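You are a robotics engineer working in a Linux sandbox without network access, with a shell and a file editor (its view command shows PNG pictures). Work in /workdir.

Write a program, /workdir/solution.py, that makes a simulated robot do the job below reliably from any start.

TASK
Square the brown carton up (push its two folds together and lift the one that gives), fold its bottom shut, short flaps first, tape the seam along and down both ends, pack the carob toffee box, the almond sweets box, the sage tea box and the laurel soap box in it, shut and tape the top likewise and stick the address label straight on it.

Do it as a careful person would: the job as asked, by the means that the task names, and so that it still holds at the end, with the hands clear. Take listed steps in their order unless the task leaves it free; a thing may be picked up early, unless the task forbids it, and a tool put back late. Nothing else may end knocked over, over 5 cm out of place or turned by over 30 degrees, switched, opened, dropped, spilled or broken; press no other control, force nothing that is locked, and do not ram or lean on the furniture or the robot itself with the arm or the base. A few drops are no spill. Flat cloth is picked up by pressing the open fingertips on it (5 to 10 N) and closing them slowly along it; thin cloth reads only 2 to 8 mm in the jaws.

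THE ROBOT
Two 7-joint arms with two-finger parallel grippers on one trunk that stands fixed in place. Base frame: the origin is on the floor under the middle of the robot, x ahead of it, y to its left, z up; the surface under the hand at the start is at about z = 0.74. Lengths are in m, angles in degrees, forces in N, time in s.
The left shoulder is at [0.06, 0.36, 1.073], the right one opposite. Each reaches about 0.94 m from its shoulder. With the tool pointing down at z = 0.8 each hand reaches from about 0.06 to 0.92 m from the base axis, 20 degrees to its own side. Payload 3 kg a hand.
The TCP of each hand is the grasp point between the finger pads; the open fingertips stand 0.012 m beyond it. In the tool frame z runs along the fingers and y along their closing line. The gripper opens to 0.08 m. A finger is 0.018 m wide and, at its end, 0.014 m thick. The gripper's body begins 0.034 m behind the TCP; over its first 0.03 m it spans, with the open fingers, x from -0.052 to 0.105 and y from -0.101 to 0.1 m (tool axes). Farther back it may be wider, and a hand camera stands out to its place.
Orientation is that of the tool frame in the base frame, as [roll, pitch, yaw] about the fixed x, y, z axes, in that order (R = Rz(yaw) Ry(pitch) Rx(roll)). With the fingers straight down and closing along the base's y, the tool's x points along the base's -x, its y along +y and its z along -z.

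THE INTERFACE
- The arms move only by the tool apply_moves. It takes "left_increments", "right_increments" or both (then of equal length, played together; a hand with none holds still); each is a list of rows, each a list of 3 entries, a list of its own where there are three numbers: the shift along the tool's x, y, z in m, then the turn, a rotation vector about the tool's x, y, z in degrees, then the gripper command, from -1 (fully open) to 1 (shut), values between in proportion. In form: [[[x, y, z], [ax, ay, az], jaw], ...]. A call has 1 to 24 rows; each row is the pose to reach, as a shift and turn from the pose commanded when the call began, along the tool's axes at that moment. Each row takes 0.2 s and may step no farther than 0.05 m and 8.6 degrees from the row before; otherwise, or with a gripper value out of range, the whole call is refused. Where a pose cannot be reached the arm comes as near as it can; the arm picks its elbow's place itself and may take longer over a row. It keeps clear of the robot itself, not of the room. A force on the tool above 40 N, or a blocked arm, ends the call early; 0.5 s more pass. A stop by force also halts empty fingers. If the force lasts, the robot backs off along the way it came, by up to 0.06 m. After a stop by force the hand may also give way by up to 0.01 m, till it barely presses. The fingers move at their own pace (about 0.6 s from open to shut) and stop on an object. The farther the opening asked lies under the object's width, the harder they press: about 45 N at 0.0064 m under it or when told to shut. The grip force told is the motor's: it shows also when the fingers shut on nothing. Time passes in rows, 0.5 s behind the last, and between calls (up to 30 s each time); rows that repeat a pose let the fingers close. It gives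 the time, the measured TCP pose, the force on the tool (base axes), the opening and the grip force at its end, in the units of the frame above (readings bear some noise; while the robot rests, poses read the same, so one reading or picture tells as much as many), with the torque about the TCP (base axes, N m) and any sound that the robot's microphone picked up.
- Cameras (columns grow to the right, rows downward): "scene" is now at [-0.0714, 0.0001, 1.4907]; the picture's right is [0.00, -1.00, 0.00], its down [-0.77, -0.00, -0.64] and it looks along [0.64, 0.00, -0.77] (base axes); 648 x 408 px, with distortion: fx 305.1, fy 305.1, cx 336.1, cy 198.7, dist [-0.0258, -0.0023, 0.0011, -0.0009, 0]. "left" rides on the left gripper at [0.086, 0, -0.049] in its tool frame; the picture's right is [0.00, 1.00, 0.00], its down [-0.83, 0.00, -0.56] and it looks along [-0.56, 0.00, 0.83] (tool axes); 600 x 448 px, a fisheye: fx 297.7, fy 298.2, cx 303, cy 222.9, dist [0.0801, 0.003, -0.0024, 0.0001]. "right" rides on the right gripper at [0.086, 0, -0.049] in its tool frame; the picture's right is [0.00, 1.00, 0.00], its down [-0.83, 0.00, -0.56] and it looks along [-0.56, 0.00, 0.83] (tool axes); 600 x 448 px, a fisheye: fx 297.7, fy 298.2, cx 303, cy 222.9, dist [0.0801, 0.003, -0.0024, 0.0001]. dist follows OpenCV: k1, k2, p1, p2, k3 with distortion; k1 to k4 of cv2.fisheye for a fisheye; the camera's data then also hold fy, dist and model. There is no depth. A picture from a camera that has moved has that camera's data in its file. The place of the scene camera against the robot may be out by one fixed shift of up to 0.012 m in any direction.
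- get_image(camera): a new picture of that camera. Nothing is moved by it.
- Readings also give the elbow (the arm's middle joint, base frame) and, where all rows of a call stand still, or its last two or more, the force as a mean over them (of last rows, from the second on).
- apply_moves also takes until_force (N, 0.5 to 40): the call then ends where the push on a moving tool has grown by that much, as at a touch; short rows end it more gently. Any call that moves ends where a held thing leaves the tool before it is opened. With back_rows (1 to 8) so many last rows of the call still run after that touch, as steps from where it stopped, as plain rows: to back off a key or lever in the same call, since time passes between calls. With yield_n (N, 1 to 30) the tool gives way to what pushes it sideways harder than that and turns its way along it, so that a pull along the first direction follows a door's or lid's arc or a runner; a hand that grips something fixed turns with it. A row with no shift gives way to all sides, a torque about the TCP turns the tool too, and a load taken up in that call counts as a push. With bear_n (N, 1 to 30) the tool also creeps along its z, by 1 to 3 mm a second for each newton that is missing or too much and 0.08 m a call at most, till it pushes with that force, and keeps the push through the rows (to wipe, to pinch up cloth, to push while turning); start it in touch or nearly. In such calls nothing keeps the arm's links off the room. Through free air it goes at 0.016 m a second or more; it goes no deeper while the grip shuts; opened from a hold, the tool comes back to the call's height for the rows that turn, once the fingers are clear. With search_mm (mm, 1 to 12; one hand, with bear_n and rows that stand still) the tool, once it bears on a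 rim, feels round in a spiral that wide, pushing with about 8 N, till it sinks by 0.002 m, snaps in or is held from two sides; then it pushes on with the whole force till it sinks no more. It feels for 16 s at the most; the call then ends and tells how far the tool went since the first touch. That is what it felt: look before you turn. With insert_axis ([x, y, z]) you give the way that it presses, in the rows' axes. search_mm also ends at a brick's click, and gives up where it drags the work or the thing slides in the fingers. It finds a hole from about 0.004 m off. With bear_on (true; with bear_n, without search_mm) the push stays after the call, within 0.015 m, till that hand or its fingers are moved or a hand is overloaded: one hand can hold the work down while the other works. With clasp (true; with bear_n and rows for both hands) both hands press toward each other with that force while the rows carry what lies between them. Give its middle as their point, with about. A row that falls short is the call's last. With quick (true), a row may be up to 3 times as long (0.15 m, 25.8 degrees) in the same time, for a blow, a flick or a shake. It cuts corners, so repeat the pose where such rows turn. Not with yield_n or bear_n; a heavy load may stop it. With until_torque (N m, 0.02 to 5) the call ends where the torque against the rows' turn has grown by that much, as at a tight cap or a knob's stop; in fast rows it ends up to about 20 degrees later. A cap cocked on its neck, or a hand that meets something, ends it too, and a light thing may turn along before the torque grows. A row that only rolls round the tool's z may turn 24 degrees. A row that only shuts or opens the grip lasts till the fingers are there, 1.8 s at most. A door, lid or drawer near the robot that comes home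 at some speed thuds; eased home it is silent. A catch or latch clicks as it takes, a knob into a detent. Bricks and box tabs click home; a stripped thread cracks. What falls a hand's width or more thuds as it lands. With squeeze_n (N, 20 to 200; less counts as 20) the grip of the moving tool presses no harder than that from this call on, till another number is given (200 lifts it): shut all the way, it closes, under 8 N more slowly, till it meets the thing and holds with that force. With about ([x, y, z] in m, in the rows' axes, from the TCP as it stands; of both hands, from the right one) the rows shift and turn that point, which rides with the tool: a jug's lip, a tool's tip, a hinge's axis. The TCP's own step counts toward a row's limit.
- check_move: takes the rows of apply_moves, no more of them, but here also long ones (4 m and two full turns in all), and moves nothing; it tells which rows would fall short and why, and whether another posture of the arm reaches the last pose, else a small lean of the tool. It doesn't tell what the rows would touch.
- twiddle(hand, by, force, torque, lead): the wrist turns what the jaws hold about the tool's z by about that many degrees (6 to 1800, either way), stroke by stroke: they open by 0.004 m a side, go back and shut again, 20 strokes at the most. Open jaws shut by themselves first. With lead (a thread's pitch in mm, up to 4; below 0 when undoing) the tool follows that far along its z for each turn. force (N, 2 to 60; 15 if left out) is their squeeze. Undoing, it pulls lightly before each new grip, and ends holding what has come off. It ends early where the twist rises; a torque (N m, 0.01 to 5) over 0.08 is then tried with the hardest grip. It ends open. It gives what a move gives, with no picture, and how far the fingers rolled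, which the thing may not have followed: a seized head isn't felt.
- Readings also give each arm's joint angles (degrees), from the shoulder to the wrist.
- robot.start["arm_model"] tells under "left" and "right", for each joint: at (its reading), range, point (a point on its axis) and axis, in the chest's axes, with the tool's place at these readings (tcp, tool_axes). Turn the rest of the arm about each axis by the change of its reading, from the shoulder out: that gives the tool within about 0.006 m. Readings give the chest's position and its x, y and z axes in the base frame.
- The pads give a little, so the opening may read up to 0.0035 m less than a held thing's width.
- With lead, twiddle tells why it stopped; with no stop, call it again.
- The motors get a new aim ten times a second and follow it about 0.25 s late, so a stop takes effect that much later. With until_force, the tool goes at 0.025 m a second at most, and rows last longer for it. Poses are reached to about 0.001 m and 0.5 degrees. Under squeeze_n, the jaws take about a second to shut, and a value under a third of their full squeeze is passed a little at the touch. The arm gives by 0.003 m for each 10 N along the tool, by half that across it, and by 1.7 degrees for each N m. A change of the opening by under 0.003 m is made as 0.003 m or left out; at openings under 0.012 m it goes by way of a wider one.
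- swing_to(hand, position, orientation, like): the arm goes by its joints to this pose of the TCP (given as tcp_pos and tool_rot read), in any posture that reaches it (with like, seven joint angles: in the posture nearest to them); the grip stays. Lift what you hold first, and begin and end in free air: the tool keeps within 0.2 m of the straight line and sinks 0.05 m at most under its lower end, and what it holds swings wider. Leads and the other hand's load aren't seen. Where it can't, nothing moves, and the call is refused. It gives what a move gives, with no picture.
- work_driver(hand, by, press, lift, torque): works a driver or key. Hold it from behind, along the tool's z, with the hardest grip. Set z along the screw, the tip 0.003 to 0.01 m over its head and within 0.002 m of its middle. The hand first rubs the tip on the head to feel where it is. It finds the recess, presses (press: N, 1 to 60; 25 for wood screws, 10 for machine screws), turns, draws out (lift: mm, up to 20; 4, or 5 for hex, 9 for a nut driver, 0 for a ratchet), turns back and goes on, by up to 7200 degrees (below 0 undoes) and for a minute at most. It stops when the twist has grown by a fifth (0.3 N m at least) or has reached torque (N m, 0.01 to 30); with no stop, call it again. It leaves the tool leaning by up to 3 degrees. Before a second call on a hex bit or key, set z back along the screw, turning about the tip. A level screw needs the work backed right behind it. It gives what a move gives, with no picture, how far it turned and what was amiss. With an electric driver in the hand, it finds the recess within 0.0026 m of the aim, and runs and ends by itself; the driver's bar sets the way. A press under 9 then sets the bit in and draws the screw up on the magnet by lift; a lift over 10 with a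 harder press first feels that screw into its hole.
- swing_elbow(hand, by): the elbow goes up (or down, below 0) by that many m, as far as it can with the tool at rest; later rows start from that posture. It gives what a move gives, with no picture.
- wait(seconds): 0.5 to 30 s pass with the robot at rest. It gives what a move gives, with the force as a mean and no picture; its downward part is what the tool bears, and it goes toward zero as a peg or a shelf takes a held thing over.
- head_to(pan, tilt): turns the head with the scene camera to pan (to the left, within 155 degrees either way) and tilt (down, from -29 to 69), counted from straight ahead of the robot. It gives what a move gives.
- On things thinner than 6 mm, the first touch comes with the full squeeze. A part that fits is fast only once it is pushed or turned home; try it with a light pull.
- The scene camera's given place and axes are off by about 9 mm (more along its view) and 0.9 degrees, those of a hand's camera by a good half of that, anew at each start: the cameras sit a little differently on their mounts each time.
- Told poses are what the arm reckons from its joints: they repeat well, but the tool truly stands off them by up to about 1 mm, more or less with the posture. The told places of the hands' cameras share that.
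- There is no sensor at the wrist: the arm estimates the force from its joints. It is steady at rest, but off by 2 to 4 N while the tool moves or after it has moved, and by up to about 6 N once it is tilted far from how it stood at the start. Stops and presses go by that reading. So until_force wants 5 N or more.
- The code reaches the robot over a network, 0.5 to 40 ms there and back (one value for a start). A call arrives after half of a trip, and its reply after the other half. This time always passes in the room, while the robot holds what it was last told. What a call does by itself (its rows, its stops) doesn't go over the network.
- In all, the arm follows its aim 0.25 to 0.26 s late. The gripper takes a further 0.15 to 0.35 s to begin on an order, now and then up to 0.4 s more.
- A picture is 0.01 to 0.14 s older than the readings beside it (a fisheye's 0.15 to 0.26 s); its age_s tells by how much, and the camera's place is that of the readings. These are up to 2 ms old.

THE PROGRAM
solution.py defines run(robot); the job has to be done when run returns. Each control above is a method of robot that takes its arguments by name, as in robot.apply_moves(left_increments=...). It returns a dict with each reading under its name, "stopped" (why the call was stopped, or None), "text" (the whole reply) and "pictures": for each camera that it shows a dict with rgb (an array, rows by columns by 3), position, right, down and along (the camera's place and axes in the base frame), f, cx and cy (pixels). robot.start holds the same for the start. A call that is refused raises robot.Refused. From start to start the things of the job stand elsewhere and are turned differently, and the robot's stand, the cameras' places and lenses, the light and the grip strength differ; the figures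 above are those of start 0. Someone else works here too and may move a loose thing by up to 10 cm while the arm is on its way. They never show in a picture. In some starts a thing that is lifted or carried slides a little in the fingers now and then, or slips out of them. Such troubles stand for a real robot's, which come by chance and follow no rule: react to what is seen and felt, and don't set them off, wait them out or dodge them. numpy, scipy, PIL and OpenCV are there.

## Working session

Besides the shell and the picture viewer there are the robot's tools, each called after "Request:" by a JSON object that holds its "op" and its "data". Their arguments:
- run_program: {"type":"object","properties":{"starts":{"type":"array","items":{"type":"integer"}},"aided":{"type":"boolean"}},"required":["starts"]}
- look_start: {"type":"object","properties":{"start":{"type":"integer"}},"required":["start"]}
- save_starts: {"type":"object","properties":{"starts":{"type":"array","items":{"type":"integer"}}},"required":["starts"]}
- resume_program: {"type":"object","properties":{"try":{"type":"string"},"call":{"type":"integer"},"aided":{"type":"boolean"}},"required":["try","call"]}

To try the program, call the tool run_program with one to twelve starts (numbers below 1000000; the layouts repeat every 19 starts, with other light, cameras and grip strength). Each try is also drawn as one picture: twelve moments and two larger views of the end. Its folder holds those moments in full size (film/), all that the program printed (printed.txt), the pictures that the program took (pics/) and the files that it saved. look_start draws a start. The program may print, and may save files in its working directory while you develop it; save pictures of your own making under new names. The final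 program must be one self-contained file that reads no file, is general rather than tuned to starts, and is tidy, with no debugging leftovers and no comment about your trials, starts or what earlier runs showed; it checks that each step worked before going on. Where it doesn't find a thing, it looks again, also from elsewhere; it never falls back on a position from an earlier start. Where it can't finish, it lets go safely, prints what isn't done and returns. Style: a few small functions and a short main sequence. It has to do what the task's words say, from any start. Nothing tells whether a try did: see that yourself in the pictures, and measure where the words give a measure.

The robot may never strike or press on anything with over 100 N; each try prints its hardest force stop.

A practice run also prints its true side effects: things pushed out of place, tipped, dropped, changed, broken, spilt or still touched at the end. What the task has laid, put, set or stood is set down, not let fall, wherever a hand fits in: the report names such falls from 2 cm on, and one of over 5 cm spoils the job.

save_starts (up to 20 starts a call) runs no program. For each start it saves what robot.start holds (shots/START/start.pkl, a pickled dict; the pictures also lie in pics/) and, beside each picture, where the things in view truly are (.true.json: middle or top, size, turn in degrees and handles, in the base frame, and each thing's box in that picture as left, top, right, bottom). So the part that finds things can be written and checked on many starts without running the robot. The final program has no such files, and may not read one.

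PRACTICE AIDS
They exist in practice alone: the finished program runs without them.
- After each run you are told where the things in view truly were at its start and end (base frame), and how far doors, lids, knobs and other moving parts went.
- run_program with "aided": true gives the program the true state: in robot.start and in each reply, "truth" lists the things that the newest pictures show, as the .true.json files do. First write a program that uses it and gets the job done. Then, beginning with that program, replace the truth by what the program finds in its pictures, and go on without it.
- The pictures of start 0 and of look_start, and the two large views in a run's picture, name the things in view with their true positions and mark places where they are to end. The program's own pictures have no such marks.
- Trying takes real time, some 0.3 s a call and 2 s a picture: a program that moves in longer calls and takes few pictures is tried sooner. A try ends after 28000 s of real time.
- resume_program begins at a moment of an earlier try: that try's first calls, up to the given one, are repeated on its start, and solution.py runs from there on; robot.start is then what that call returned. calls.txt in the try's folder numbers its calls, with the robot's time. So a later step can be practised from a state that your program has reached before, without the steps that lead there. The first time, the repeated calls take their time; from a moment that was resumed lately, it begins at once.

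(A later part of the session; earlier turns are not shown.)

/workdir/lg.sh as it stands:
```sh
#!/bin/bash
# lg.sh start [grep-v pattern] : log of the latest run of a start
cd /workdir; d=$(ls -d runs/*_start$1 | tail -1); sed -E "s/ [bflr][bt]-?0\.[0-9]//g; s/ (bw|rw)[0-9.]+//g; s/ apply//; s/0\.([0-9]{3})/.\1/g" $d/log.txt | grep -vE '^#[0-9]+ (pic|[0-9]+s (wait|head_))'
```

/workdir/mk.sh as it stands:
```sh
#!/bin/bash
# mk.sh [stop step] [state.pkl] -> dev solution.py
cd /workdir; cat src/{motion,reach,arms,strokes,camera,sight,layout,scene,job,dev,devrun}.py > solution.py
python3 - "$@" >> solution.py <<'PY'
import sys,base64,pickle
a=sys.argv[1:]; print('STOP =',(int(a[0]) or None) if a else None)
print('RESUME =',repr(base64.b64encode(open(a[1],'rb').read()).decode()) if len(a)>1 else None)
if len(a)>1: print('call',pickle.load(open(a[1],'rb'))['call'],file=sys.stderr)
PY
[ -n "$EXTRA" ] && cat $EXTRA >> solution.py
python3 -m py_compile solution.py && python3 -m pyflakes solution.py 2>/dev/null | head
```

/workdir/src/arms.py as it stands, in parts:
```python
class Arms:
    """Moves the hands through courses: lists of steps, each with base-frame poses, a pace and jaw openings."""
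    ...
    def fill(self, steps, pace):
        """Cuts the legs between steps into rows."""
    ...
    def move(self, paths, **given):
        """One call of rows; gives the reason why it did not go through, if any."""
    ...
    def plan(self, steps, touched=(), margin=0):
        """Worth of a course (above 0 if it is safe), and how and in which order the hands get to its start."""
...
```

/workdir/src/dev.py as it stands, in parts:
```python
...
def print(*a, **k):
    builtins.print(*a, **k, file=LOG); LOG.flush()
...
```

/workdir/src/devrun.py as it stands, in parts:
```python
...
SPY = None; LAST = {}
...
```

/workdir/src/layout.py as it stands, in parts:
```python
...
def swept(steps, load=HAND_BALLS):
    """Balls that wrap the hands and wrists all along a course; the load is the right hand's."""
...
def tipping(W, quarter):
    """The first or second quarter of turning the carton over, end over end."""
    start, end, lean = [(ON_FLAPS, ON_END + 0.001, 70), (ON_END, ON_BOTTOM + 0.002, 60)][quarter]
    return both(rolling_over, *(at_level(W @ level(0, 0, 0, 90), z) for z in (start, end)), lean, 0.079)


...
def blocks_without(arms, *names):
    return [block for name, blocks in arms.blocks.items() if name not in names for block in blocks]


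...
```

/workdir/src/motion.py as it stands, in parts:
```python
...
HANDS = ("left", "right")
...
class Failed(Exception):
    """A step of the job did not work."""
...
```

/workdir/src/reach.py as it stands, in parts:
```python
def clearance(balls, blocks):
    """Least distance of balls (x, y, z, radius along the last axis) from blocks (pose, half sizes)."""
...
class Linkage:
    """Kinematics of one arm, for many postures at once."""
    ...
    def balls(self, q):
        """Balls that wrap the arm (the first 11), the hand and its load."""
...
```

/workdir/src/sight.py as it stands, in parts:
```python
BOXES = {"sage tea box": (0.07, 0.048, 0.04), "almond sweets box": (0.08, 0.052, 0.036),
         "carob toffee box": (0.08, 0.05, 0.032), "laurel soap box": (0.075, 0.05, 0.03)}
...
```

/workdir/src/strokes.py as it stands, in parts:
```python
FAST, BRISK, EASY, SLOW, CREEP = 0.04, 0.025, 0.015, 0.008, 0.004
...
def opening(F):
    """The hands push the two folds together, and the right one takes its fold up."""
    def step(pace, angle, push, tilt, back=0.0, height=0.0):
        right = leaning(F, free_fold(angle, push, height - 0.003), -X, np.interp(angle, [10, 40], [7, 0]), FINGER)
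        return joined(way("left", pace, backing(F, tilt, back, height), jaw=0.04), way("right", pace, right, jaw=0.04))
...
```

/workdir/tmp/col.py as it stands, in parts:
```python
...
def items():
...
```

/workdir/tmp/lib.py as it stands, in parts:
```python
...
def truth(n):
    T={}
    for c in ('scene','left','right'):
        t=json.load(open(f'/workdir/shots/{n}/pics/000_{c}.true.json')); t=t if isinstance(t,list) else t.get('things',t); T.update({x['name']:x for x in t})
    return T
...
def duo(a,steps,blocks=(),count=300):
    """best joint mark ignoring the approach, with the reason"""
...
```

```bash
cd /workdir; ./lg.sh 13 | grep -v '^#' | cut -c1-220; echo ------; ./lg.sh 2 | grep -v '^#' | cut -c1-220; echo -----; ./lg.sh 7 | grep -v '^#' | cut -c1-220
```

```text
STEP 0 look_around call 1 t 1.0
  ready 0 / 1 3.63 l0r0 1s
  note leafle (.770,-.240,15) 
  note label (.594,.189,4) err[-5 8] 2.5
  note tape g (.548,-.541,1) err[-3 3] -1.2
  note sage t (.470,.094,98) err[-6 5] -2.1
  note almond (.379,.116,169) err[-7 4] -0.5
  note carob  (.325,.022,88) err[-8 3] -0.2
  note laurel (.472,.224,46) err[-7 6] 0.2
  ready 0 / 1 3.62 r0l0 0s
  ready 0 / 1 3.63 l0r0 0s
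  ready 0 / 1 3.63 r0l0 0s
  ready 0 / 1 3.64 l0r0 0s
  ready 0 / 1 3.63 r0l0 0s
  ready 0 / 1 3.63 l0r0 1s
  ready 0 / 1 3.61 l0r0 0s
  ready 0 / 1 3.61 r0l0 0s
  ready 0 / 1 3.59 l0r0 0s
  ready 0 / 1 3.59 r0l0 0s
  ready 0 / 1 3.60 r0l0 0s
  ready 0 / 1 3.63 r0l0 1s
  mounts [-0 0 5][-0.4 -0.1 -0.3] [5 2 9][-0.4  0.  -0.1] [2 -3 -0][0.1 0.3 0.3]
  ready 0 / 1 3.63 r0l0 1s
  note leafle (.780,-.250,15) 
  note label (.604,.182,3) err[5 1] 2.1
  note tape g (.552,-.551,0) err[1 -7] -1.6
  note sage t (.478,.088,98) err[2 -1] -2.5
  note almond (.386,.111,168) err[-0 -1] -1.2
  note carob  (.331,.017,87) err[-2 -2] -0.6
  note laurel (.481,.219,46) err[2 1] -0.3
STEP 1 lay_out call 48 t 64.6
  choose_bench (.480,-.160,-145) 17s
  choose_opening (.480,-.160,-85) 8s
  route (.444,-.186,-68) (.480,-.160,-85) 2s
  ready 0 / 4 3.62 l0r0 1s
  note carob  (.333,.018,88) err[-0 -1] 0.1
  ready 0 / 1 3.64 l0r0 0s
  note carob  (.459,.340,-180) err[1 0] -0.7
  ready 0 / 4 3.59 l0r0 1s
  note almond (.387,.112,169) err[1 0] -0.1
  ready 0 / 1 3.59 l0r0 0s
  note almond (.359,.142,180) err[1 1] -0.5
  ready 0 / 4 3.55 l0r0 1s
  note sage t (.477,.088,100) err[1 -1] -0.3
  ready 0 / 1 3.63 l0r0 0s
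  note sage t (.579,.380,-180) err[1 0] 0.2
  ready 0 / 3 3.55 l0r0 3s
  look (.446,-.182,-68) [4] sh0.85 err[-1 -1] yaw0.4 tilt0  0s
  look (.478,-.159,-84) [4] sh0.89 err[1 -0] yaw0.2 tilt0  0s
STEP 2 square_up call 121 t 198.5
  ready 0 / 1 3.61 l0r0 1s
  look (.477,-.160,-83) [4] sh0.76 err[-0 1] yaw-0.6 tilt0  0s
  look (.476,-.163,-83) [26] sh0.97 err[-2 -0] yaw-0.0 tilt0 lw24 1s
  ready 0 / 1 3.57 r0l1 1s
  look (.476,-.162,-83) [25] sh0.76 err[-2 -1] yaw0.3 tilt0 lw24 0s
  look (.478,-.181,-83) [79] sh0.95 err[-16 0] yaw0.4 tilt0 lw73 1s
STEP 3 stand_up call 155 t 263.1
  enter left True dq [  8  15  -4   3  38 -14 -35] [ 56 -15 -14 137  26  28 -65]
  ready 0 / 1 3.38 r0l2 2s
  look (.478,-.166,-83) [73] sh0.74 err[-2 -2] yaw0.3 tilt0 lw73 0s
  ready 0 / 1 3.60 l0r0 1s
  look (.477,-.165,-84) [73] sh0.75 err[-0 -1] yaw0.7 tilt0 lw73 0s
  look (.481,-.164,-82) [87 -1 -5  0  0] sh0.87 err[-5 -1] yaw-1.0 tilt90 lw88 1s
  ready 0 / 1 3.64 l0r0 1s
  look (.479,-.163,-83) [88 -1  0 -2  0] sh0.94 err[-2 1] yaw0.4 tilt90 lw88 1s
  look (.479,-.164,-144) [89 -1 -3 -3 -2] sh0.88 err[-3 -0] yaw0.5 tilt90 lw89 1s
STEP 4 splay call 197 t 319.8
  ready 0 / 1 3.58 r0l0 1s
  look (.482,-.160,-144) [ 90  -1 -10  -1  -2] sh0.83 err[2 1] yaw0.4 tilt90 lw89 1s
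  look (.480,-.160,-144) [ 87 -45  -1 -43  -2] sh0.90 err[-3 -1] yaw0.1 tilt90 bb-44 fb-45 lw88 1s
STEP 5 fold_flaps call 209 t 332.8
  ready 0 / 1 3.43 r0l0 1s
  look (.480,-.160,-144) [ 87 -40 -11 -39  -1] sh0.89 err[-3 -1] yaw0.1 tilt90 bb-44 fb-45 lw88 1s
  look (.481,-.162,-141) [ 87 -41  55 -43  55] sh0.91 err[-4 -0] yaw0.3 tilt90 bb-44 fb-45 lb52 lw87 rb52 1s
  ready 0 / 1 3.23 r0l0 2s
  look (.482,-.162,-141) [ 86 -48  40 -42  38] sh0.87 err[-4 -0] yaw0.3 tilt90 bb-44 fb-45 lb52 lw87 rb52 1s
  look (.489,-.157,-142) [89 43 86 42 86] sh0.71 err[-3 -4] yaw0.9 tilt90 bb50 fb42 lb88 lw88 rb89 1s
STEP 6 tape call 239 t 384.2
  ready 0 / 1 3.58 r0l0 0s
  note tape g (.556,-.542,3) err[5 2] 0.5
  ready 0 / 1 3.43 r0l0 2s
  look (.487,-.155,-141) [89 39 86 50 86] sh0.85 err[-5 -1] yaw0.2 tilt90 bb50 fb42 lb88 lw88 rb89 1s
  ready 0 / 1 3.54 r0l0 0s
  note tape g (.557,-.542,3) err[4 1] 1.4
  look (.488,-.152,-140) [87 91 90 88 90] sh0.91 err[-4 -2] yaw-1.0 tilt90 bb90 fb90 lb90 lw88 rb90 1s
STEP 7 turn_over call 282 t 468.1
  WITHDRAW ['-2.08 l2r0'] [0.71, 0.85, 0.91]
  WITHDRAW ['-2.08 l2r0', '-2.05 l2r0'] [0.71, 0.85, 0.91]
  WITHDRAW ['-2.08 l2r0', '-2.05 l2r0', '-2.05 l2r0'] [0.71, 0.85, 0.91]
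  WITHDRAW ['-2.08 l2r0', '-2.05 l2r0', '-2.05 l2r0', '-1.99 l2r0'] [0.71, 0.85, 0.91]
run:1503 turn_over:1318 work:1298 at_carton:1168 ready:318
['-2.08 l2r0', '-2.05 l2r0', '-2.05 l2r0', '-1.99 l2r0'] [0.91, 0.87, 0.71, 0.85, 0.91]
END 289 in turn_over Failed('the arms find no way to their next place')
------
STEP 0 look_around call 1 t 1.1
  ready 0 / 1 3.63 l0r0 1s
  note leafle (.712,-.267,-2) 
  note label (.534,.070,-1) err[-1 -10] -1.2
  note tape g (.434,-.579,9) err[-10 -23] -1.1
  note sage t (.499,-.047,-175) err[-4 -13] 0.3
  note almond (.365,.101,165) err[-3 -7] -1.1
  note carob  (.328,-.035,180) err[-5 -10] -1.0
  note laurel (.388,.205,58) err[-2 -6] 0.9
  ready 0 / 1 3.62 r0l0 0s
  ready 0 / 1 3.62 l0r0 0s
  ready 0 / 1 3.63 l0r0 0s
  ready 0 / 1 3.63 l0r0 0s
  ready 0 / 1 3.63 l0r0 0s
  ready 0 / 1 3.64 l0r0 1s
  ready 0 / 1 3.61 l0r0 0s
  ready 0 / 1 3.61 r0l0 0s
  ready 0 / 1 3.60 l0r0 0s
  ready 0 / 1 3.60 r0l0 0s
  ready 0 / 1 3.61 l0r0 0s
  ready 0 / 1 3.64 r0l0 1s
  mounts [-2 9 -7][ 0.1 -0.  -0. ] [-1 -1 -4][-0.1  0.   0.3] [-5 -1 8][ 0.  -0.3 -0.2]
  ready 0 / 1 3.64 r0l0 1s
  note leafle (.715,-.255,-1) 
  note label (.536,.078,-1) err[1 -2] -0.8
  note tape g (.439,-.566,10) err[-5 -10] -0.4
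  note sage t (.502,-.038,-174) err[-1 -4] 0.7
  note almond (.367,.107,166) err[-1 -1] 0.1
  note carob  (.331,-.028,180) err[-2 -3] -1.1
  note laurel (.390,.211,58) err[0 0] 1.4
STEP 1 lay_out call 48 t 67.3
  choose_bench (.460,-.200,-141) 17s
  choose_opening (.360,-.190,-85) 62s
  route (.402,-.179,-91) (.360,-.190,-85) 2s
  ready 0 / 4 3.60 r0l0 1s
  note almond (.367,.109,166) err[-1 1] -0.3
  ready 0 / 1 3.63 l0r0 0s
  note almond (.500,.280,180) err[-1 0] -0.0
  ready 0 / 4 3.61 l0r0 1s
  note carob  (.332,-.024,-179) err[-1 1] -0.0
  ready 0 / 1 3.63 l0r0 0s
  note carob  (.640,.281,180) err[-0 1] -0.5
  ready 6 / 8 3.60 l0r0 2s
  note sage t (.503,-.035,-175) err[0 -1] -0.1
  note sage t (.429,-.008,-175) err[0 -2] 0.0
  ready 2 / 4 3.62 r0l0 1s
  note sage t (.429,-.008,-175) err[0 -2] 0.2
  WITHDRAW ['-11.71 l0r0'] [0.71, 0.67, 0.78]
  WITHDRAW ['-11.71 l0r0', '-11.65 l0r0'] [0.71, 0.67, 0.78]
  WITHDRAW ['-11.71 l0r0', '-11.65 l0r0', '-11.95 l0r0'] [0.71, 0.67, 0.78]
  WITHDRAW ['-11.71 l0r0', '-11.65 l0r0', '-11.95 l0r0', '-11.89 l0r0'] [0.71, 0.67, 0.78]
the arms find no way to their next place; trying again
  ready 1 / 4 3.56 l0r0 1s
  ready 0 / 1 3.63 r0l0 1s
  ready 0 / 1 3.61 l0r0 0s
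  ready 0 / 1 3.61 l0r0 0s
  ready 0 / 1 3.61 l0r0 0s
  ready 0 / 1 3.60 r0l0 0s
the sage tea box is nowhere to be seen; trying again
  ready 0 / 4 3.54 l0r0 1s
  note sage t (.850,-.931,148) err[401 -432] -31.9
  WITHDRAW ['-336.06 r0l2', '-338.64 r0l2', '-93.92 r0l0', '-94.11 r0l0'] [0.71, 0.67, 0.78]
  WITHDRAW ['-336.06 r0l2', '-338.64 r0l2', '-93.92 r0l0', '-94.11 r0l0', '-336.06 r0l2', '-338.64 l2r0', '-92.58 r0l0', '-94.42 r0l0'] [0.71, 0.67, 0.78]
  WITHDRAW ['-336.06 r0l2', '-338.64 l2r0', '-92.58 r0l0', '-94.42 r0l0', '-336.06 l2r0', '-338.64 l2r0', '-182.46 r0l0', '-180.73 r0l0'] [0.71, 0.67, 0.78]
  WITHDRAW ['-336.06 l2r0', '-338.64 l2r0', '-182.46 r0l0', '-180.73 r0l0', '-336.06 l2r0', '-338.64 l2r0', '-90.55 r0l0', '-180.74 r1l0'] [0.71, 0.67, 0.78]
run:1503 lay_out:1269 clear_boxes:1257 insist:1202 check:1193
['-336.06 l2r0', '-338.64 l2r0', '-182.46 r0l0', '-180.73 r0l0', '-336.06 l2r0', '-338.64 l2r0', '-90.55 r0l0', '-180.74 r1l0'] [0.62, 0.71, 0.67, 0.78]
END 161 in lay_out Failed('the arms find no way to their next place')
-----
STEP 0 look_around call 1 t 1.1
  ready 0 / 1 3.63 l0r0 1s
  note leafle (.788,-.230,1) 
  note label (.614,.095,2) err[-21 15] 2.0
  note tape g (.524,-.523,10) err[-20 33] -0.2
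  note sage t (.535,.221,175) err[-21 11] 1.6
  note almond (.356,.229,87) err[-15 11] -0.4
  note carob  (.365,.129,90) err[-15 12] 1.3
  note laurel (.452,.020,130) err[-17 16] -1.2
  ready 0 / 1 3.62 r0l0 0s
  ready 0 / 1 3.63 l0r0 0s
  ready 0 / 1 3.64 r0l0 0s
  ready 0 / 1 3.64 l0r0 0s
  ready 0 / 1 3.64 r0l0 0s
  ready 0 / 1 3.64 l0r0 1s
  ready 0 / 1 3.61 l0r0 0s
  ready 0 / 1 3.60 r0l0 0s
  ready 0 / 1 3.59 l0r0 0s
  ready 0 / 1 3.59 r0l0 0s
  ready 0 / 1 3.60 l0r0 0s
  ready 0 / 1 3.63 r0l0 1s
  mounts [-1 -6 6][-0.1  0.1 -0. ] [4 1 -4][ 0.  0. -0.] [7 -7 -2][0.5 0.4 0.1]
  ready 0 / 1 3.63 r0l0 1s
  note leafle (.812,-.250,1) 
  note label (.635,.083,1) err[-0 3] 1.5
  note tape g (.542,-.546,9) err[-2 10] -0.7
  note sage t (.554,.211,174) err[-2 1] 0.6
  note almond (.372,.219,86) err[1 1] -0.8
  note carob  (.380,.119,90) err[0 2] 1.1
  note laurel (.469,.007,129) err[0 3] -1.9
STEP 1 lay_out call 48 t 63.5
  choose_bench (.480,-.160,-145) 17s
  choose_opening (.460,-.175,-85) 8s
  route (.586,-.193,177) (.523,-.184,-134) (.460,-.175,-85) 3s
  ready 0 / 4 3.62 l0r0 1s
  note carob  (.381,.118,89) err[1 1] 0.2
  ready 0 / 1 3.63 l0r0 0s
  note carob  (.480,.322,-180) err[-0 2] 0.5
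  ready 0 / 4 3.62 l0r0 1s
  note laurel (.470,.006,131) err[1 2] -0.2
  ready 0 / 1 3.63 l0r0 0s
  note laurel (.599,.320,-180) err[0 2] 0.4
  ready 0 / 3 3.52 l0r0 3s
  look (.585,-.196,177) [1] sh0.86 err[-1 1] yaw0.2 tilt0  0s
  look (.527,-.184,-135) [1] sh0.88 err[-0 2] yaw0.3 tilt0  0s
  ready 0 / 3 3.43 l0r0 3s
  look (.527,-.184,-135) [1] sh0.90 err[1 1] yaw0.3 tilt0  0s
  look (.462,-.175,-86) [1] sh0.95 err[2 -1] yaw0.6 tilt0  0s
STEP 2 square_up call 118 t 192.4
  enter right True dq [ -2  26   0  17  -8 -42   9] [ -9 -24   0 134  -7  68  79]
  ready 0 / 1 3.35 l0r2 1s
  look (.461,-.176,-85) [1] sh0.95 err[1 -0] yaw0.3 tilt0  0s
  look (.463,-.171,-85) [20] sh0.94 err[4 -2] yaw0.2 tilt0 lw23 1s
  ready 0 / 1 3.56 r0l1 1s
  look (.459,-.173,-86) [24] sh0.85 err[2 2] yaw1.1 tilt0 lw23 0s
  look (.462,-.176,-86) [74] sh0.80 err[0 -0] yaw-0.5 tilt0 lw73 1s
STEP 3 stand_up call 154 t 262.9
  enter left True dq [  8  15  -5   3  37 -14 -34] [ 57 -16 -14 137  27  29 -67]
  ready 0 / 1 3.36 r0l2 2s
  look (.460,-.173,-85) [73] sh0.87 err[3 1] yaw-0.5 tilt0 lw73 0s
  look (.458,-.167,-85) [87 -1  2  0  2] sh0.86 err[2 2] yaw-0.5 tilt90 lw88 1s
  ready 0 / 1 3.63 l0r0 1s
  look (.460,-.169,-84) [87 -3  0  0  0] sh0.89 err[-2 -0] yaw-2.0 tilt90 lw88 1s
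  look (.479,-.157,-144) [88  4  7  2 -1] sh0.93 err[-3 3] yaw-0.5 tilt90 lw88 1s
STEP 4 splay call 190 t 315.9
  ready 0 / 1 3.57 r0l0 1s
  look (.476,-.158,-145) [90  1  8  2 -2] sh0.86 err[-4 3] yaw0.5 tilt90 lw88 1s
  look (.478,-.155,-145) [ 86 -44   1 -45   6] sh0.81 err[-3 1] yaw0.0 tilt90 bb-45 fb-45 lw86 1s
STEP 5 fold_flaps call 202 t 328.9
  ready 0 / 1 3.37 l0r0 1s
  look (.477,-.156,-146) [ 87 -43   2 -43  -3] sh0.84 err[-3 1] yaw1.3 tilt90 bb-45 fb-45 lw86 1s
run:1503 fold_flaps:1329 work:1298 play:276
[] [0.89, 0.93, 0.86, 0.81, 0.84]
END 213 in fold_flaps Failed('a move was stopped (stopped in row 14 (right hand): the force on the tool passed its limit at 54 N (the readings are from after the stop); the commanded pose is now the measured one)')
```

```bash
cd /workdir; ./lg.sh 7 | grep -A40 '^STEP 4' | cut -c1-260; d=$(ls -d runs/*_start7 | tail -1); ls $d $d/film; ls $d/pics | tail -8; cat tmp/lib.py | head -80
```

```text
STEP 4 splay call 190 t 315.9
#191 319s R[.511 -.200 1.045] F[-1.1 -1.9 -1.5] w30 lw87.9
#192 320s L[.450 -.116 1.043] F[1.8 0.8 -1.1] w30 lw87.9
  ready 0 / 1 3.57 r0l0 1s
  look (.476,-.158,-145) [90  1  8  2 -2] sh0.86 err[-4 3] yaw0.5 tilt90 lw88 1s
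#197 323s L[.448 -.115 1.043] F[0.2 -1.0 0.5] w12 R[.507 -.202 1.045] F[-1.7 -2.1 -0.1] w12 lw87.9
#198 328s L[.405 -.054 1.043] F[0.5 0.5 0.0] w12 R[.548 -.262 1.043] F[-0.9 -2.3 -2.1] w12 bb-45.2 fb-44.9 lw85.8
  look (.478,-.155,-145) [ 86 -44   1 -45   6] sh0.81 err[-3 1] yaw0.0 tilt90 bb-45 fb-45 lw86 1s
STEP 5 fold_flaps call 202 t 328.9
#203 333s L[.586 -.080 1.040] F[0.5 1.0 -1.8] w12 bb-45.2 fb-44.9 lw85.8
#204 336s R[.371 -.230 1.040] F[0.7 0.1 -1.4] w12 bb-45.2 fb-44.9 lw85.8
  ready 0 / 1 3.37 l0r0 1s
  look (.477,-.156,-146) [ 87 -43   2 -43  -3] sh0.84 err[-3 1] yaw1.3 tilt90 bb-45 fb-45 lw86 1s
#209 339s L[.586 -.084 1.040] F[0.0 0.6 0.1] w12 R[.368 -.229 1.040] F[-0.3 0.5 -1.0] w12 bb-45.2 fb-44.9 lw85.8
#210 342s L[.530 -.123 .942] F[3.3 3.0 4.0] w12 R[.434 -.190 .944] F[0.8 -2.8 3.3] w12 bb-57.5 bt1.0 fb-44.4 lb13.6 lw28.2 rb2.6 rt-1.2 the left forearm leant on something, up to 32 N stopped in row 14 (right hand): the force on the tool passed its limit at 54
run:1503 fold_flaps:1329 work:1298 play:276
[] [0.89, 0.93, 0.86, 0.81, 0.84]
END 213 in fold_flaps Failed('a move was stopped (stopped in row 14 (right hand): the force on the tool passed its limit at 54 N (the readings are from after the stop); the commanded pose is now the measured one)')
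runs/055_start7:
calls.txt
film
film.png
log.pkl
log.txt
pics
printed.txt
solution.py
state00.pkl
state01.pkl
state02.pkl
state03.pkl
state04.pkl
state05.pkl

runs/055_start7/film:
00_0s.png
01_16s.png
02_39s.png
03_64s.png
04_110s.png
05_141s.png
06_172s.png
07_203s.png
08_239s.png
09_291s.png
10_321s.png
11_343s.png
233_scene.json
233_scene.png
236_left.json
236_left.png
237_right.json
237_right.png
238_scene.json
238_scene.png
import json,glob,pickle,sys,os
exec(open('/workdir/src/motion.py').read()); exec(open('/workdir/src/reach.py').read()); exec(open('/workdir/src/camera.py').read()); exec(open('/workdir/src/arms.py').read())
np.set_printoptions(precision=4,suppress=True,linewidth=180)
def shot(png):
    d=json.load(open(png[:-4]+'.json')); d['rgb']=cv2.imread(png)[:,:,::-1].copy(); return d
def view(png): return View(shot(png),png[:-4].split('_')[-1])
def ortho(v,o,ex,ey,xr,yr,res=.0005,grid=.02):
    xs=np.arange(xr[0],xr[1],res); ys=np.arange(yr[1],yr[0],-res)
    P=np.asarray(o)+xs[None,:,None]*np.asarray(ex)+ys[:,None,None]*np.asarray(ey)
    im=cv2.remap(v.rgb,v.pixels(P),None,cv2.INTER_LINEAR).astype(np.uint8)[:,:,::-1].copy()
    if grid:
        ov=im.copy()
        for g in np.arange(np.ceil(xr[0]/grid),xr[1]/grid):
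            c=int(round((g*grid-xr[0])/res)); cv2.line(ov,(c,0),(c,im.shape[0]),(255,255,0),1); cv2.putText(im,'%d'%round(g*grid*1000),(c+2,10),0,.35,(0,255,255),1);cv2.putText(ov,'%d'%round(g*grid*1000),(c+2,10),0,.35,(0,255,255),1)
        for g in np.arange(np.ceil(yr[0]/grid),yr[1]/grid):
            c=int(round((yr[1]-g*grid)/res)); cv2.line(ov,(0,c),(im.shape[1],c),(255,255,0),1); cv2.putText(im,'%d'%round(g*grid*1000),(2,c-2),0,.35,(0,255,255),1);cv2.putText(ov,'%d'%round(g*grid*1000),(2,c-2),0,.35,(0,255,255),1)
        im=cv2.addWeighted(im,.75,ov,.25,0)
    return im
def lastrun(): return sorted(glob.glob('/workdir/runs/*'))[-1]
def runpics(d=None,pat=''): return [f for f in sorted(glob.glob((d or lastrun())+'/pics/*'+pat+'.png')) if '/000_' not in f]
exec(open('/workdir/src/strokes.py').read())

S0=pickle.load(open('/workdir/shots/2/start.pkl','rb'))
class Dry:
    def __init__(s): s.start=S0
    def wait(s,**k): return dict(S0)
def dry(ql=None,qr=None):
    a=Arms(Dry())
    for h,q in (('left',ql),('right',qr)):
        if q is not None:
            a.reading[h+'_joint angles']=list(q); p,R=a.links[h].forward(np.array(q,float)[None])[:2]; a.aimed[h]=pose(p[0],R[0])
    return a
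def leaflet(x,y,yaw=0): return (pose([x,y,.74],turn(Z,yaw))@pose([.068,0,.133],turn(Y,27)),np.array([.003,.21,.15]))
def from_run(run,n):
    log=pickle.load(open(glob.glob('/workdir/runs/%03d_*'%run)[0]+'/log.pkl','rb')); o=[l for l in log if l[0]<=n and 't' in l[2]][-1][2]
    return dry(o['left_joint angles'],o['right_joint angles'])
def trace(a,h,steps,q=None):
    L=a.links[h]; q=(a.joints(h) if q is None else np.array(q,float))[None]
    p,R=L.forward(q)[:2]; last=pose(p[0],R[0])
    for st in steps:
        if h in st:
            t,m=L.follow(q,[last,st[h]],list(a.blocks.values())); q=t[:,-1]; last=st[h]; print(h,last[:3,3].round(3),q[0].round(),m.round(2))
exec(open('/workdir/src/sight.py').read()); exec(open('/workdir/src/layout.py').read())
def truth(n):
    T={}
    for c in ('scene','left','right'):
        t=json.load(open(f'/workdir/shots/{n}/pics/000_{c}.true.json')); t=t if isinstance(t,list) else t.get('things',t); T.update({x['name']:x for x in t})
    return T
def err(P,t,off=0,mod=360):
    if P is None: return 'NONE'
    if t is None: return '?%.2f,%.2f,%d'%(*P[:2,3],bearing(P[:,0]))
    return '%d,%d,%d'%(*np.round((P[:2,3]-t['centre'][:2])*1000),round((bearing(P[:,0])-t['yaw']-off+mod/2)%mod-mod/2))
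def parts(L,q,path,blocks=()):
    out=[]; k=0
    for k,(A,B) in enumerate(zip(path,path[1:])):
        d,an=gap(A,B); c=int(np.ceil(max(d/.03,an/6)))
        for i in range(c):
            b=q; q,miss=L.toward(q,blend(A,B,(i+1)/c),3); bl=L.balls(q); arm,hand=bl[:,:11],bl[:,11:]
            out.append((k+1,np.column_stack([(np.minimum(q-L.limits[0],L.limits[1]-q)-1)/15,1-miss/.002,clearance(arm,ROOM+list(blocks))/.04,clearance(hand,list(blocks))/.02,apart(arm[:,:3],hand)/.03,2-np.abs(q-b).max(1)/18]),q))
    return out
NM=['j1','j2','j3','j4','j5','j6','j7','miss','room','hand','self','jump']
def why(L,path,blocks=(),count=400):
    q=L.postures(path[0],count)
    if not len(q): return -9,'none'
    o=parts(L,q,path,blocks); M=np.array([x[1] for x in o]); best=M.min((0,2)).argmax(); m=M[:,best]; t,c=np.unravel_index(m.argmin(),m.shape)
    return max(m.min(),-9),'%s@%d'%(NM[c],o[t][0])
def duo(a,steps,blocks=(),count=300):
    """best joint mark ignoring the approach, with the reason"""
    res={}
    for h,L in a.links.items():
        path=[[s[h] for s in steps if h in s][0]]
        for s in steps: path.append(s.get(h,path[-1]))
        q=L.postures(path[0],count)
        if not len(q): return -9,h[0]+':none'
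        tr,m=L.follow(q,path,list(blocks)); k=np.argsort(-m)[:20]
        if m.max()<0: w=why(L,path,blocks,count); return w[0],h[0]+':'+w[1]
        res[h]=(L.balls(tr[k]),m[k],tr[k],path)
    l,r=res['left'],res['right']; D=apart(l[0][:,None],r[0][None]); B=(D.min(-1)+.01)/.04
    M=np.minimum(np.minimum.outer(l[1],r[1]),B); i,j=np.unravel_index(M.argmax(),M.shape)
    if B[i,j]<=M[i,j]:
```

```bash
cd /workdir; ./lg.sh 13 | grep -A22 '^STEP 5' | grep '^#' | cut -c1-260; cat pics.sh; cat tmp/mont.py
```

```text
#210 337s R[.374 -.237 1.039] F[-0.4 2.0 -0.2] w12 bb-44.5 fb-45.0 lw87.5
#211 340s L[.586 -.083 1.040] F[1.4 -0.9 0.9] w12 bb-44.5 fb-45.0 lw87.5
#216 342s L[.586 -.083 1.039] F[0.7 -0.6 0.4] w12 R[.374 -.236 1.040] F[-1.8 2.2 0.0] w12 bb-44.5 fb-45.0 lw87.5
#217 346s L[.527 -.126 .922] F[1.4 1.4 2.4] w12 R[.434 -.192 .923] F[-1.9 0.4 3.0] w12 bb-44.5 fb-45.0 lb84.4 lw86.8 rb83.5
#218 348s L[.527 -.127 .908] F[3.5 -0.5 5.9] w12 R[.434 -.192 .907] F[-2.5 1.9 4.4] w12 bb-44.5 fb-45.0 lb104.3 lw87.4 rb105.7
#219 350s L[.530 -.124 1.018] F[-0.6 -0.7 -0.7] w12 R[.430 -.196 1.019] F[-0.9 3.7 0.5] w12 bb-44.4 fb-44.9 lb51.7 lw86.8 rb52.4
#224 356s R[.581 -.288 1.028] F[-0.1 2.2 -0.4] w12 bb-44.4 fb-44.9 lb51.7 lw86.8 rb52.4
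#225 359s L[.453 -.127 1.039] F[1.5 -1.5 -1.4] w12 bb-44.4 fb-44.9 lb51.7 lw86.8 rb52.4
#230 362s R[.582 -.288 1.028] F[-0.3 2.0 -0.9] w12 bb-44.4 fb-44.9 lb51.7 lw86.8 rb52.4
#231 363s L[.453 -.126 1.040] F[0.5 -2.0 -1.2] w80 bb-44.4 fb-44.9 lb51.7 lw86.8 rb52.4
#232 370s L[.454 -.126 .916] F[2.2 0.6 3.7] w80 R[.555 -.253 .968] F[0.4 0.9 0.5] w12 bb-25.6 fb-44.9 ft2.7 lb91.1 lw87.4 rb91.8
#233 376s L[.381 -.036 1.029] F[0.5 -0.9 0.6] w80 R[.504 -.189 .923] F[-0.1 5.0 9.1] w12 bb90.3 bt5.1 fb-44.8 lb90.0 lw87.4 rb90.0
#234 381s L[.464 -.139 .922] F[-4.1 3.8 6.9] w11 bb90.3 bt6.9 fb90.3 ft-1.4 lb90.0 lw87.4 rb90.0
#235 383s L[.432 -.100 1.029] F[1.1 0.2 -1.6] w11 R[.535 -.230 1.030] F[0.3 1.0 -1.7] w12 bb49.8 bt1.9 fb41.8 lb88.4 lw87.7 rb88.6
#240 389s R[.517 -.567 .863] F[0.6 2.5 -0.2] w12 bb49.8 fb41.8 lb88.4 rb88.6
#!/bin/bash
# pics.sh cols scale [pattern] [run]
cd /workdir; rm -f tmp/a.jpg; d=${4:-$(ls -d runs/* | tail -1)}; python3 tmp/mont.py $1 $2 $(ls $d/pics/*.png | grep -v /000_ | grep -E "${3:-.}")
import sys,cv2,numpy as np
def mont(files,out,cols=3,scale=1.0,crop=None):
    ims=[cv2.imread(f) for f in files]
    if crop: ims=[i[crop[1]:crop[3],crop[0]:crop[2]] for i in ims]
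    ims=[cv2.resize(i,None,fx=scale,fy=scale,interpolation=cv2.INTER_AREA if scale<1 else cv2.INTER_CUBIC) for i in ims]
    H=max(i.shape[0] for i in ims);W=max(i.shape[1] for i in ims)
    o=np.zeros((H*((len(ims)+cols-1)//cols),W*min(cols,len(ims)),3),np.uint8)
    for k,(i,f) in enumerate(zip(ims,files)):
        i=i.copy();cv2.putText(i,f.split('/')[-1][:-4],(4,14),0,.45,(0,0,255),1)
        o[k//cols*H:k//cols*H+i.shape[0],k%cols*W:k%cols*W+i.shape[1]]=i
    cv2.imwrite(out,o)
if __name__=='__main__':
    mont(sys.argv[3:],'/workdir/tmp/a.jpg',int(sys.argv[1]),float(sys.argv[2]))
```

```bash
cd /workdir; grep '^#210' runs/055_start7/log.txt; cat > tmp/t1.py <<'E'
exec(open('/workdir/tmp/lib.py').read())
import pickle
for run,calls in (('055_start7',(209,210)),('055_start13',(216,217,218))):
    log=pickle.load(open(f'runs/{run}/log.pkl','rb')); st=pickle.load(open(f'runs/{run}/state05.pkl','rb'))
    L={h:Linkage(st['first'],h) for h in HANDS}
    for n,name,o in log:
        if n in calls:
            B={h:L[h].balls(np.array(o[h+'_joint angles'])[None])[0] for h in HANDS}
            D=np.linalg.norm(B['left'][:,None,:3]-B['right'][None,:,:3],axis=-1)-B['left'][:,None,3]-B['right'][None,:,3]
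            print(run,n,o['left_joint angles'],o['right_joint angles'],o['left_elbow'],o['right_elbow'],D.min().round(3),np.unravel_index(D.argmin(),D.shape))
            if n==210: print(B['left'][:11].round(3)); print(o['stopped'])
E
OMP_NUM_THREADS=1 python3 tmp/t1.py; python3 tmp/mont.py 2 1 runs/055_start7/film/1[01]*.png runs/055_start7/pics/23[68]_*.png
```

```text
#210 342s apply L[0.530 -0.123 0.942] F[3.3 3.0 4.0] w12 R[0.434 -0.190 0.944] F[0.8 -2.8 3.3] w12 bb-57.5 bt1.0 bw151.8 fb-44.4 lb13.6 lw28.2 rb2.6 rt-1.2 rw28.2 the left forearm leant on something, up to 32 N stopped in row 14 (right hand): the force on the tool passed its limit at 54 N (the readings are from after the stop); the command
055_start7 209 [31.2, 26.5, 11.2, 87.0, -5.5, 66.6, -102.9] [17.6, -37.4, 5.6, 158.4, 3.7, 58.7, -13.7] [0.2341, 0.2359, 1.3201] [-0.0629, -0.391, 1.374] 0.092 (np.int64(7), np.int64(8))
055_start7 210 [22.2, 32.9, 27.6, 95.2, -15.4, 57.1, -91.3] [16.3, -13.0, 8.8, 155.4, 1.1, 33.8, -8.9] [0.2611, 0.237, 1.2988] [0.0649, -0.345, 1.399] 0.008 (np.int64(7), np.int64(9))
[[ 0.06   0.36   1.073  0.08 ]
 [ 0.161  0.299  1.186  0.08 ]
 [ 0.261  0.237  1.299  0.08 ]
 [ 0.317  0.165  1.262  0.065]
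 [ 0.374  0.094  1.225  0.065]
 [ 0.486 -0.05   1.151  0.065]
 [ 0.377 -0.016  1.19   0.05 ]
 [ 0.433 -0.087  1.153  0.05 ]
 [ 0.538 -0.121  1.182  0.052]
 [ 0.536 -0.121  1.127  0.05 ]
 [ 0.534 -0.122  1.072  0.047]]
stopped in row 14 (right hand): the force on the tool passed its limit at 54 N (the readings are from after the stop); the commanded pose is now the measured one
055_start13 216 [31.3, 26.9, 11.0, 86.2, -5.6, 67.6, -100.8] [8.9, -37.4, 12.4, 157.8, 8.9, 59.0, -21.8] [0.2361, 0.2351, 1.3179] [-0.069, -0.362, 1.3731] 0.097 (np.int64(7), np.int64(8))
055_start13 217 [24.2, 33.8, 25.0, 96.5, -13.7, 53.5, -90.1] [7.6, -9.9, 17.4, 155.6, 6.9, 31.2, -16.9] [0.2631, 0.2309, 1.294] [0.08, -0.3329, 1.398] 0.007 (np.int64(18), np.int64(18))
055_start13 218 [24.6, 35.1, 24.5, 96.7, -14.5, 52.0, -89.6] [7.3, -7.3, 17.6, 156.0, 6.0, 28.2, -16.2] [0.267, 0.228, 1.2889] [0.094, -0.33, 1.3962] 0.006 (np.int64(18), np.int64(18))
```

View /workdir/tmp/a.jpg

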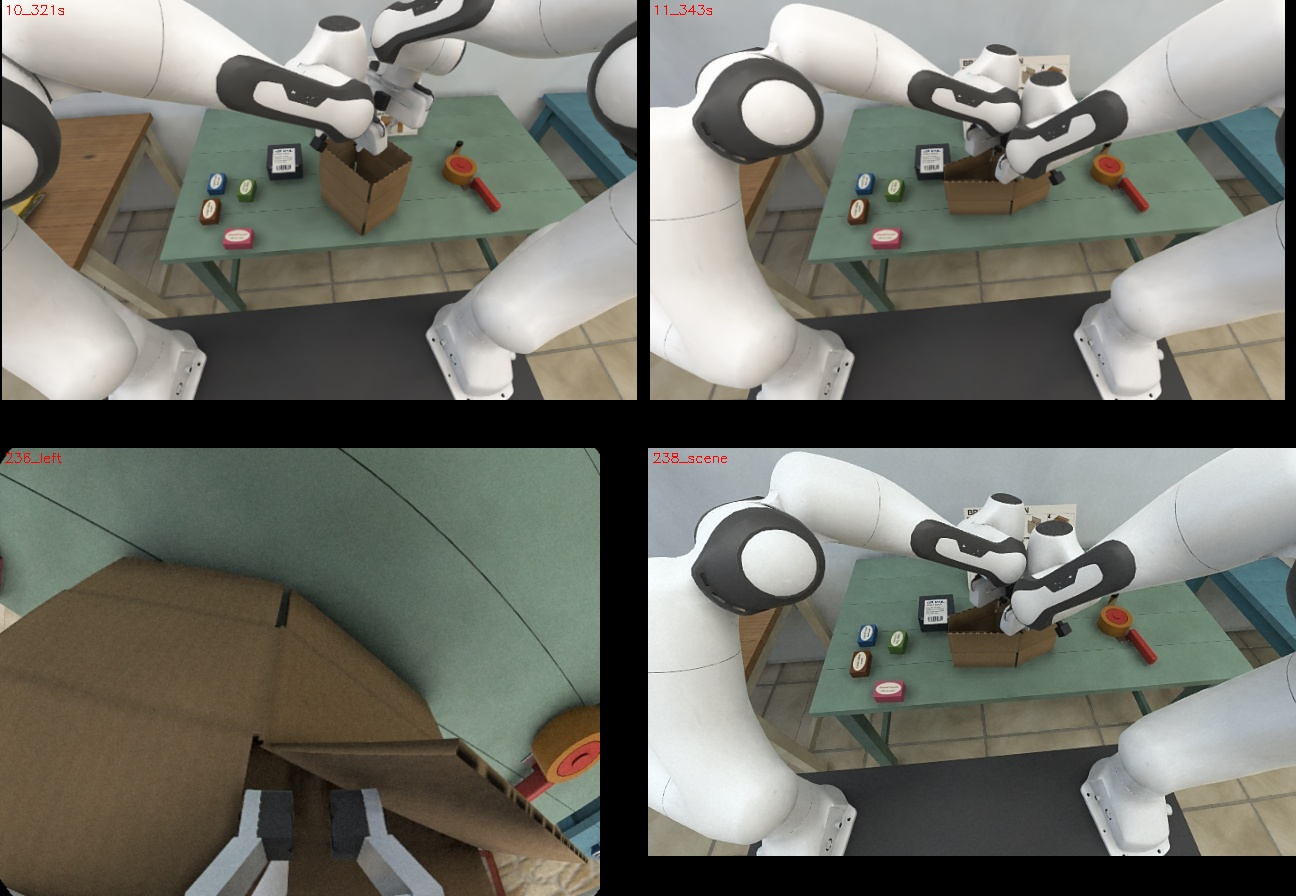

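```bash
cd /workdir; cat > tmp/x1.py <<'E'
def _play(self, steps, **given):
    for (pace, jaws), alike in groupby(steps, lambda step: (step["pace"], step["jaws"])):
        self.opening.update(jaws)
        paths = self.fill(list(alike), pace); n = 1 if pace == EASY else 24
        for first in range(0, len(next(iter(paths.values()))), n):
            stopped = self.move({h: path[first:first + n] for h, path in paths.items()}, **given)
            t = SPY.truth['brown carton']; print('   ', t['centre'], t['yaw'], t['tilt'])
            if stopped: raise Failed(stopped)
Arms.play = _play
E
EXTRA=tmp/x1.py ./mk.sh 6 runs/055_start7/state05.pkl
cat >> tmp/lib.py <<'E'
def restore(run,k,call=None):
    st=pickle.load(open(f'/workdir/runs/{run}/state{k:02d}.pkl','rb')); log=pickle.load(open(f'/workdir/runs/{run}/log.pkl','rb'))
    o=[l for l in log if l[0]<=(call or st['call']) and 't' in l[2]][-1][2]
    class D:
        start=st['first']
        def wait(s,**k): return dict(o)
    a=Arms(D()); a.blocks=st['blocks']; return a,st['scene']
def blame(a,steps,touched=('carton',)):
    for name,bl in a.blocks.items():
        if name not in touched:
            c=float(clearance(swept(steps),bl))
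            if c<.03: print('  near',name,round(c,3))
    print('  duo',duo(a,steps,blocks_without(a,*touched)))
E
cat > tmp/t1.py <<'E'
exec(open('/workdir/tmp/lib.py').read())
a,sc=restore('055_start13',7)
st=tipping(sc['carton'],0); print(a.plan(st,['carton'])[0]); blame(a,st)
print({n:T[:2,3] for n,T in sc['places'].items()})
for W in (sc['bench'],sc['carton']):
  for q in (0,1): print(a.plan(tipping(W,q),['carton'])[0], a.plan(tipping(W,q),['carton',*BOXES])[0]); blame(a,tipping(W,q))
E
OMP_NUM_THREADS=1 python3 tmp/t1.py
```

```text
-2.0827022004428817
  duo (np.float64(0.8827354295980581), 'l:miss@2')
{'leaflet': array([ 0.78, -0.25]), 'label': array([0.6035, 0.1821]), 'tape gun': array([ 0.5569, -0.5416]), 'sage tea box': array([0.5786, 0.3803]), 'almond sweets box': array([0.3587, 0.1416]), 'carob toffee box': array([0.459 , 0.3401]), 'laurel soap box': array([0.4807, 0.2187])}
-0.06666666666666667 -0.06666666666666667
  duo (np.float64(0.5006027667997766), 'r:j7@4')
2.4897738579733173 2.4897738579733173
  duo (np.float64(0.5305154058884085), 'l:j7@15')
-2.0827022004428817 -2.0827022004428817
  duo (np.float64(0.8827354295980581), 'l:miss@2')
2.1310279102791516 2.1310279102791516
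  duo (np.float64(0.506193975287628), 'l:j7@15')call 202
```

Request:
{"op": "resume_program", "data": {"try": "055_start7", "call": 202, "aided": true}}

```text
start 7: the program ran to its end; ended at 350 s after 25 calls; force stops 1, the hardest at 48 N; side effects: pp carton left bottom is still touched; pp carton back bottom is still touched; pp carton right bottom is still touched; pp carton front bottom is still touched; picture: runs/056_start7/film.png
truly, at the start (base frame, m): brown carton middle [0.586, -0.197, 0.742], turned 177.0 degrees; carob toffee box middle [0.38, 0.117, 0.756], turned -91.0 degrees; brown carton inside top [0.588, -0.158, 0.818], turned 177.0 degrees; almond sweets box middle [0.371, 0.218, 0.758], turned -93.0 degrees; sage tea box middle [0.556, 0.21, 0.76], turned 173.0 degrees; laurel soap box middle [0.469, 0.004, 0.755], turned -49.0 degrees; address label middle [0.635, 0.08, 0.815], turned -90.0 degrees; brown carton front top flap middle [0.582, -0.281, 0.742], turned to 0.0 degrees (shut 90.0, open 0.0); brown carton back top flap middle [0.432, -0.273, 0.751], turned to 0.0 degrees (shut 90.0, open 0.0); brown carton left top flap middle [0.607, -0.278, 0.748], turned to 0.0 degrees (shut 90.0, open 0.0); brown carton left wall middle [0.611, -0.199, 0.748], turned to 2.0 degrees (shut 90.0, open 0.0); brown carton back wall middle [0.436, -0.189, 0.751], turned to 178.0 degrees (shut 90.0, open 0.0); brown carton right wall middle [0.411, -0.188, 0.744], turned to 2.0 degrees (shut 90.0, open 0.0); label feeder middle [0.661, 0.08, 0.777], turned -90.0 degrees; brown carton left bottom flap middle [0.615, -0.119, 0.748], turned to 0.0 degrees (shut 90.0, open 0.0); brown carton front bottom flap middle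 [0.591, -0.114, 0.742], turned to 0.0 degrees (shut 90.0, open 0.0)
truly, at the end (base frame, m): brown carton middle [0.44, -0.093, 0.861], turned -89.0 degrees; carob toffee box middle [0.48, 0.32, 0.756], turned 0.0 degrees; brown carton inside top [0.517, -0.091, 0.901], turned -89.0 degrees; almond sweets box middle [0.371, 0.218, 0.758], turned -93.0 degrees; sage tea box middle [0.556, 0.21, 0.76], turned 173.0 degrees; laurel soap box middle [0.599, 0.318, 0.755], turned 0.0 degrees; address label middle [0.635, 0.08, 0.815], turned -90.0 degrees; brown carton left bottom flap middle [0.476, -0.058, 0.941], turned to 6.6 degrees (shut 90.0, open 0.0); brown carton right bottom flap middle [0.484, -0.257, 0.941], turned to 4.0 degrees (shut 90.0, open 0.0); brown carton back bottom flap middle [0.552, -0.221, 0.93], turned to -53.1 degrees (shut 90.0, open 0.0); brown carton front bottom flap middle [0.409, -0.094, 0.93], turned to -53.6 degrees (shut 90.0, open 0.0); brown carton left wall middle [0.48, -0.056, 0.861], turned to 29.6 degrees (shut 90.0, open 0.0); brown carton right wall middle [0.481, -0.258, 0.861], turned to 29.6 degrees (shut 90.0, open 0.0); brown carton back wall middle [0.521, -0.221, 0.861], turned to 150.4 degrees (shut 90.0, open 0.0); brown carton left top flap middle [0.48, -0.056, 0.782], turned to 0.0 degrees (shut 90.0, open 0.0); brown carton right top flap middle [0.481, -0.258, 0.782], turned to -0.0 degrees (shut 90.0, open 0.0)
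truly, parts that move: brown carton front top flap turns from 90 (shut) to 0 (open) degrees: 0 at the start, -0.7 to 0.9 on the way, 0.6 at the end; brown carton back top flap turns from 90 (shut) to 0 (open) degrees: 0 at the start, 0 to 0.6 on the way, 0.5 at the end; brown carton left top flap turns from 90 (shut) to 0 (open) degrees: 0 at the start, 0 to 0 on the way, 0 at the end; brown carton left wall turns from 90 (shut) to 0 (open) degrees: 2 at the start, 2 to 133.7 on the way, 29.6 at the end; brown carton back wall turns from 90 (shut) to 0 (open) degrees: 178 at the start, 46.3 to 178 on the way, 150.4 at the end; brown carton right wall turns from 90 (shut) to 0 (open) degrees: 2 at the start, 2 to 133.7 on the way, 29.6 at the end; brown carton left bottom flap turns from 90 (shut) to 0 (open) degrees: 0 at the start, -0.1 to 10.6 on the way, 6.6 at the end; brown carton front bottom flap turns from 90 (shut) to 0 (open) degrees: 0 at the start, -53.6 to 0.2 on the way, -53.6 at the end
in fold_flaps Failed('stopped in row 1 (right hand): the force on the tool passed its limit at 48 N (the readings are from after the stop); the commanded pose is now the measured one')
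```

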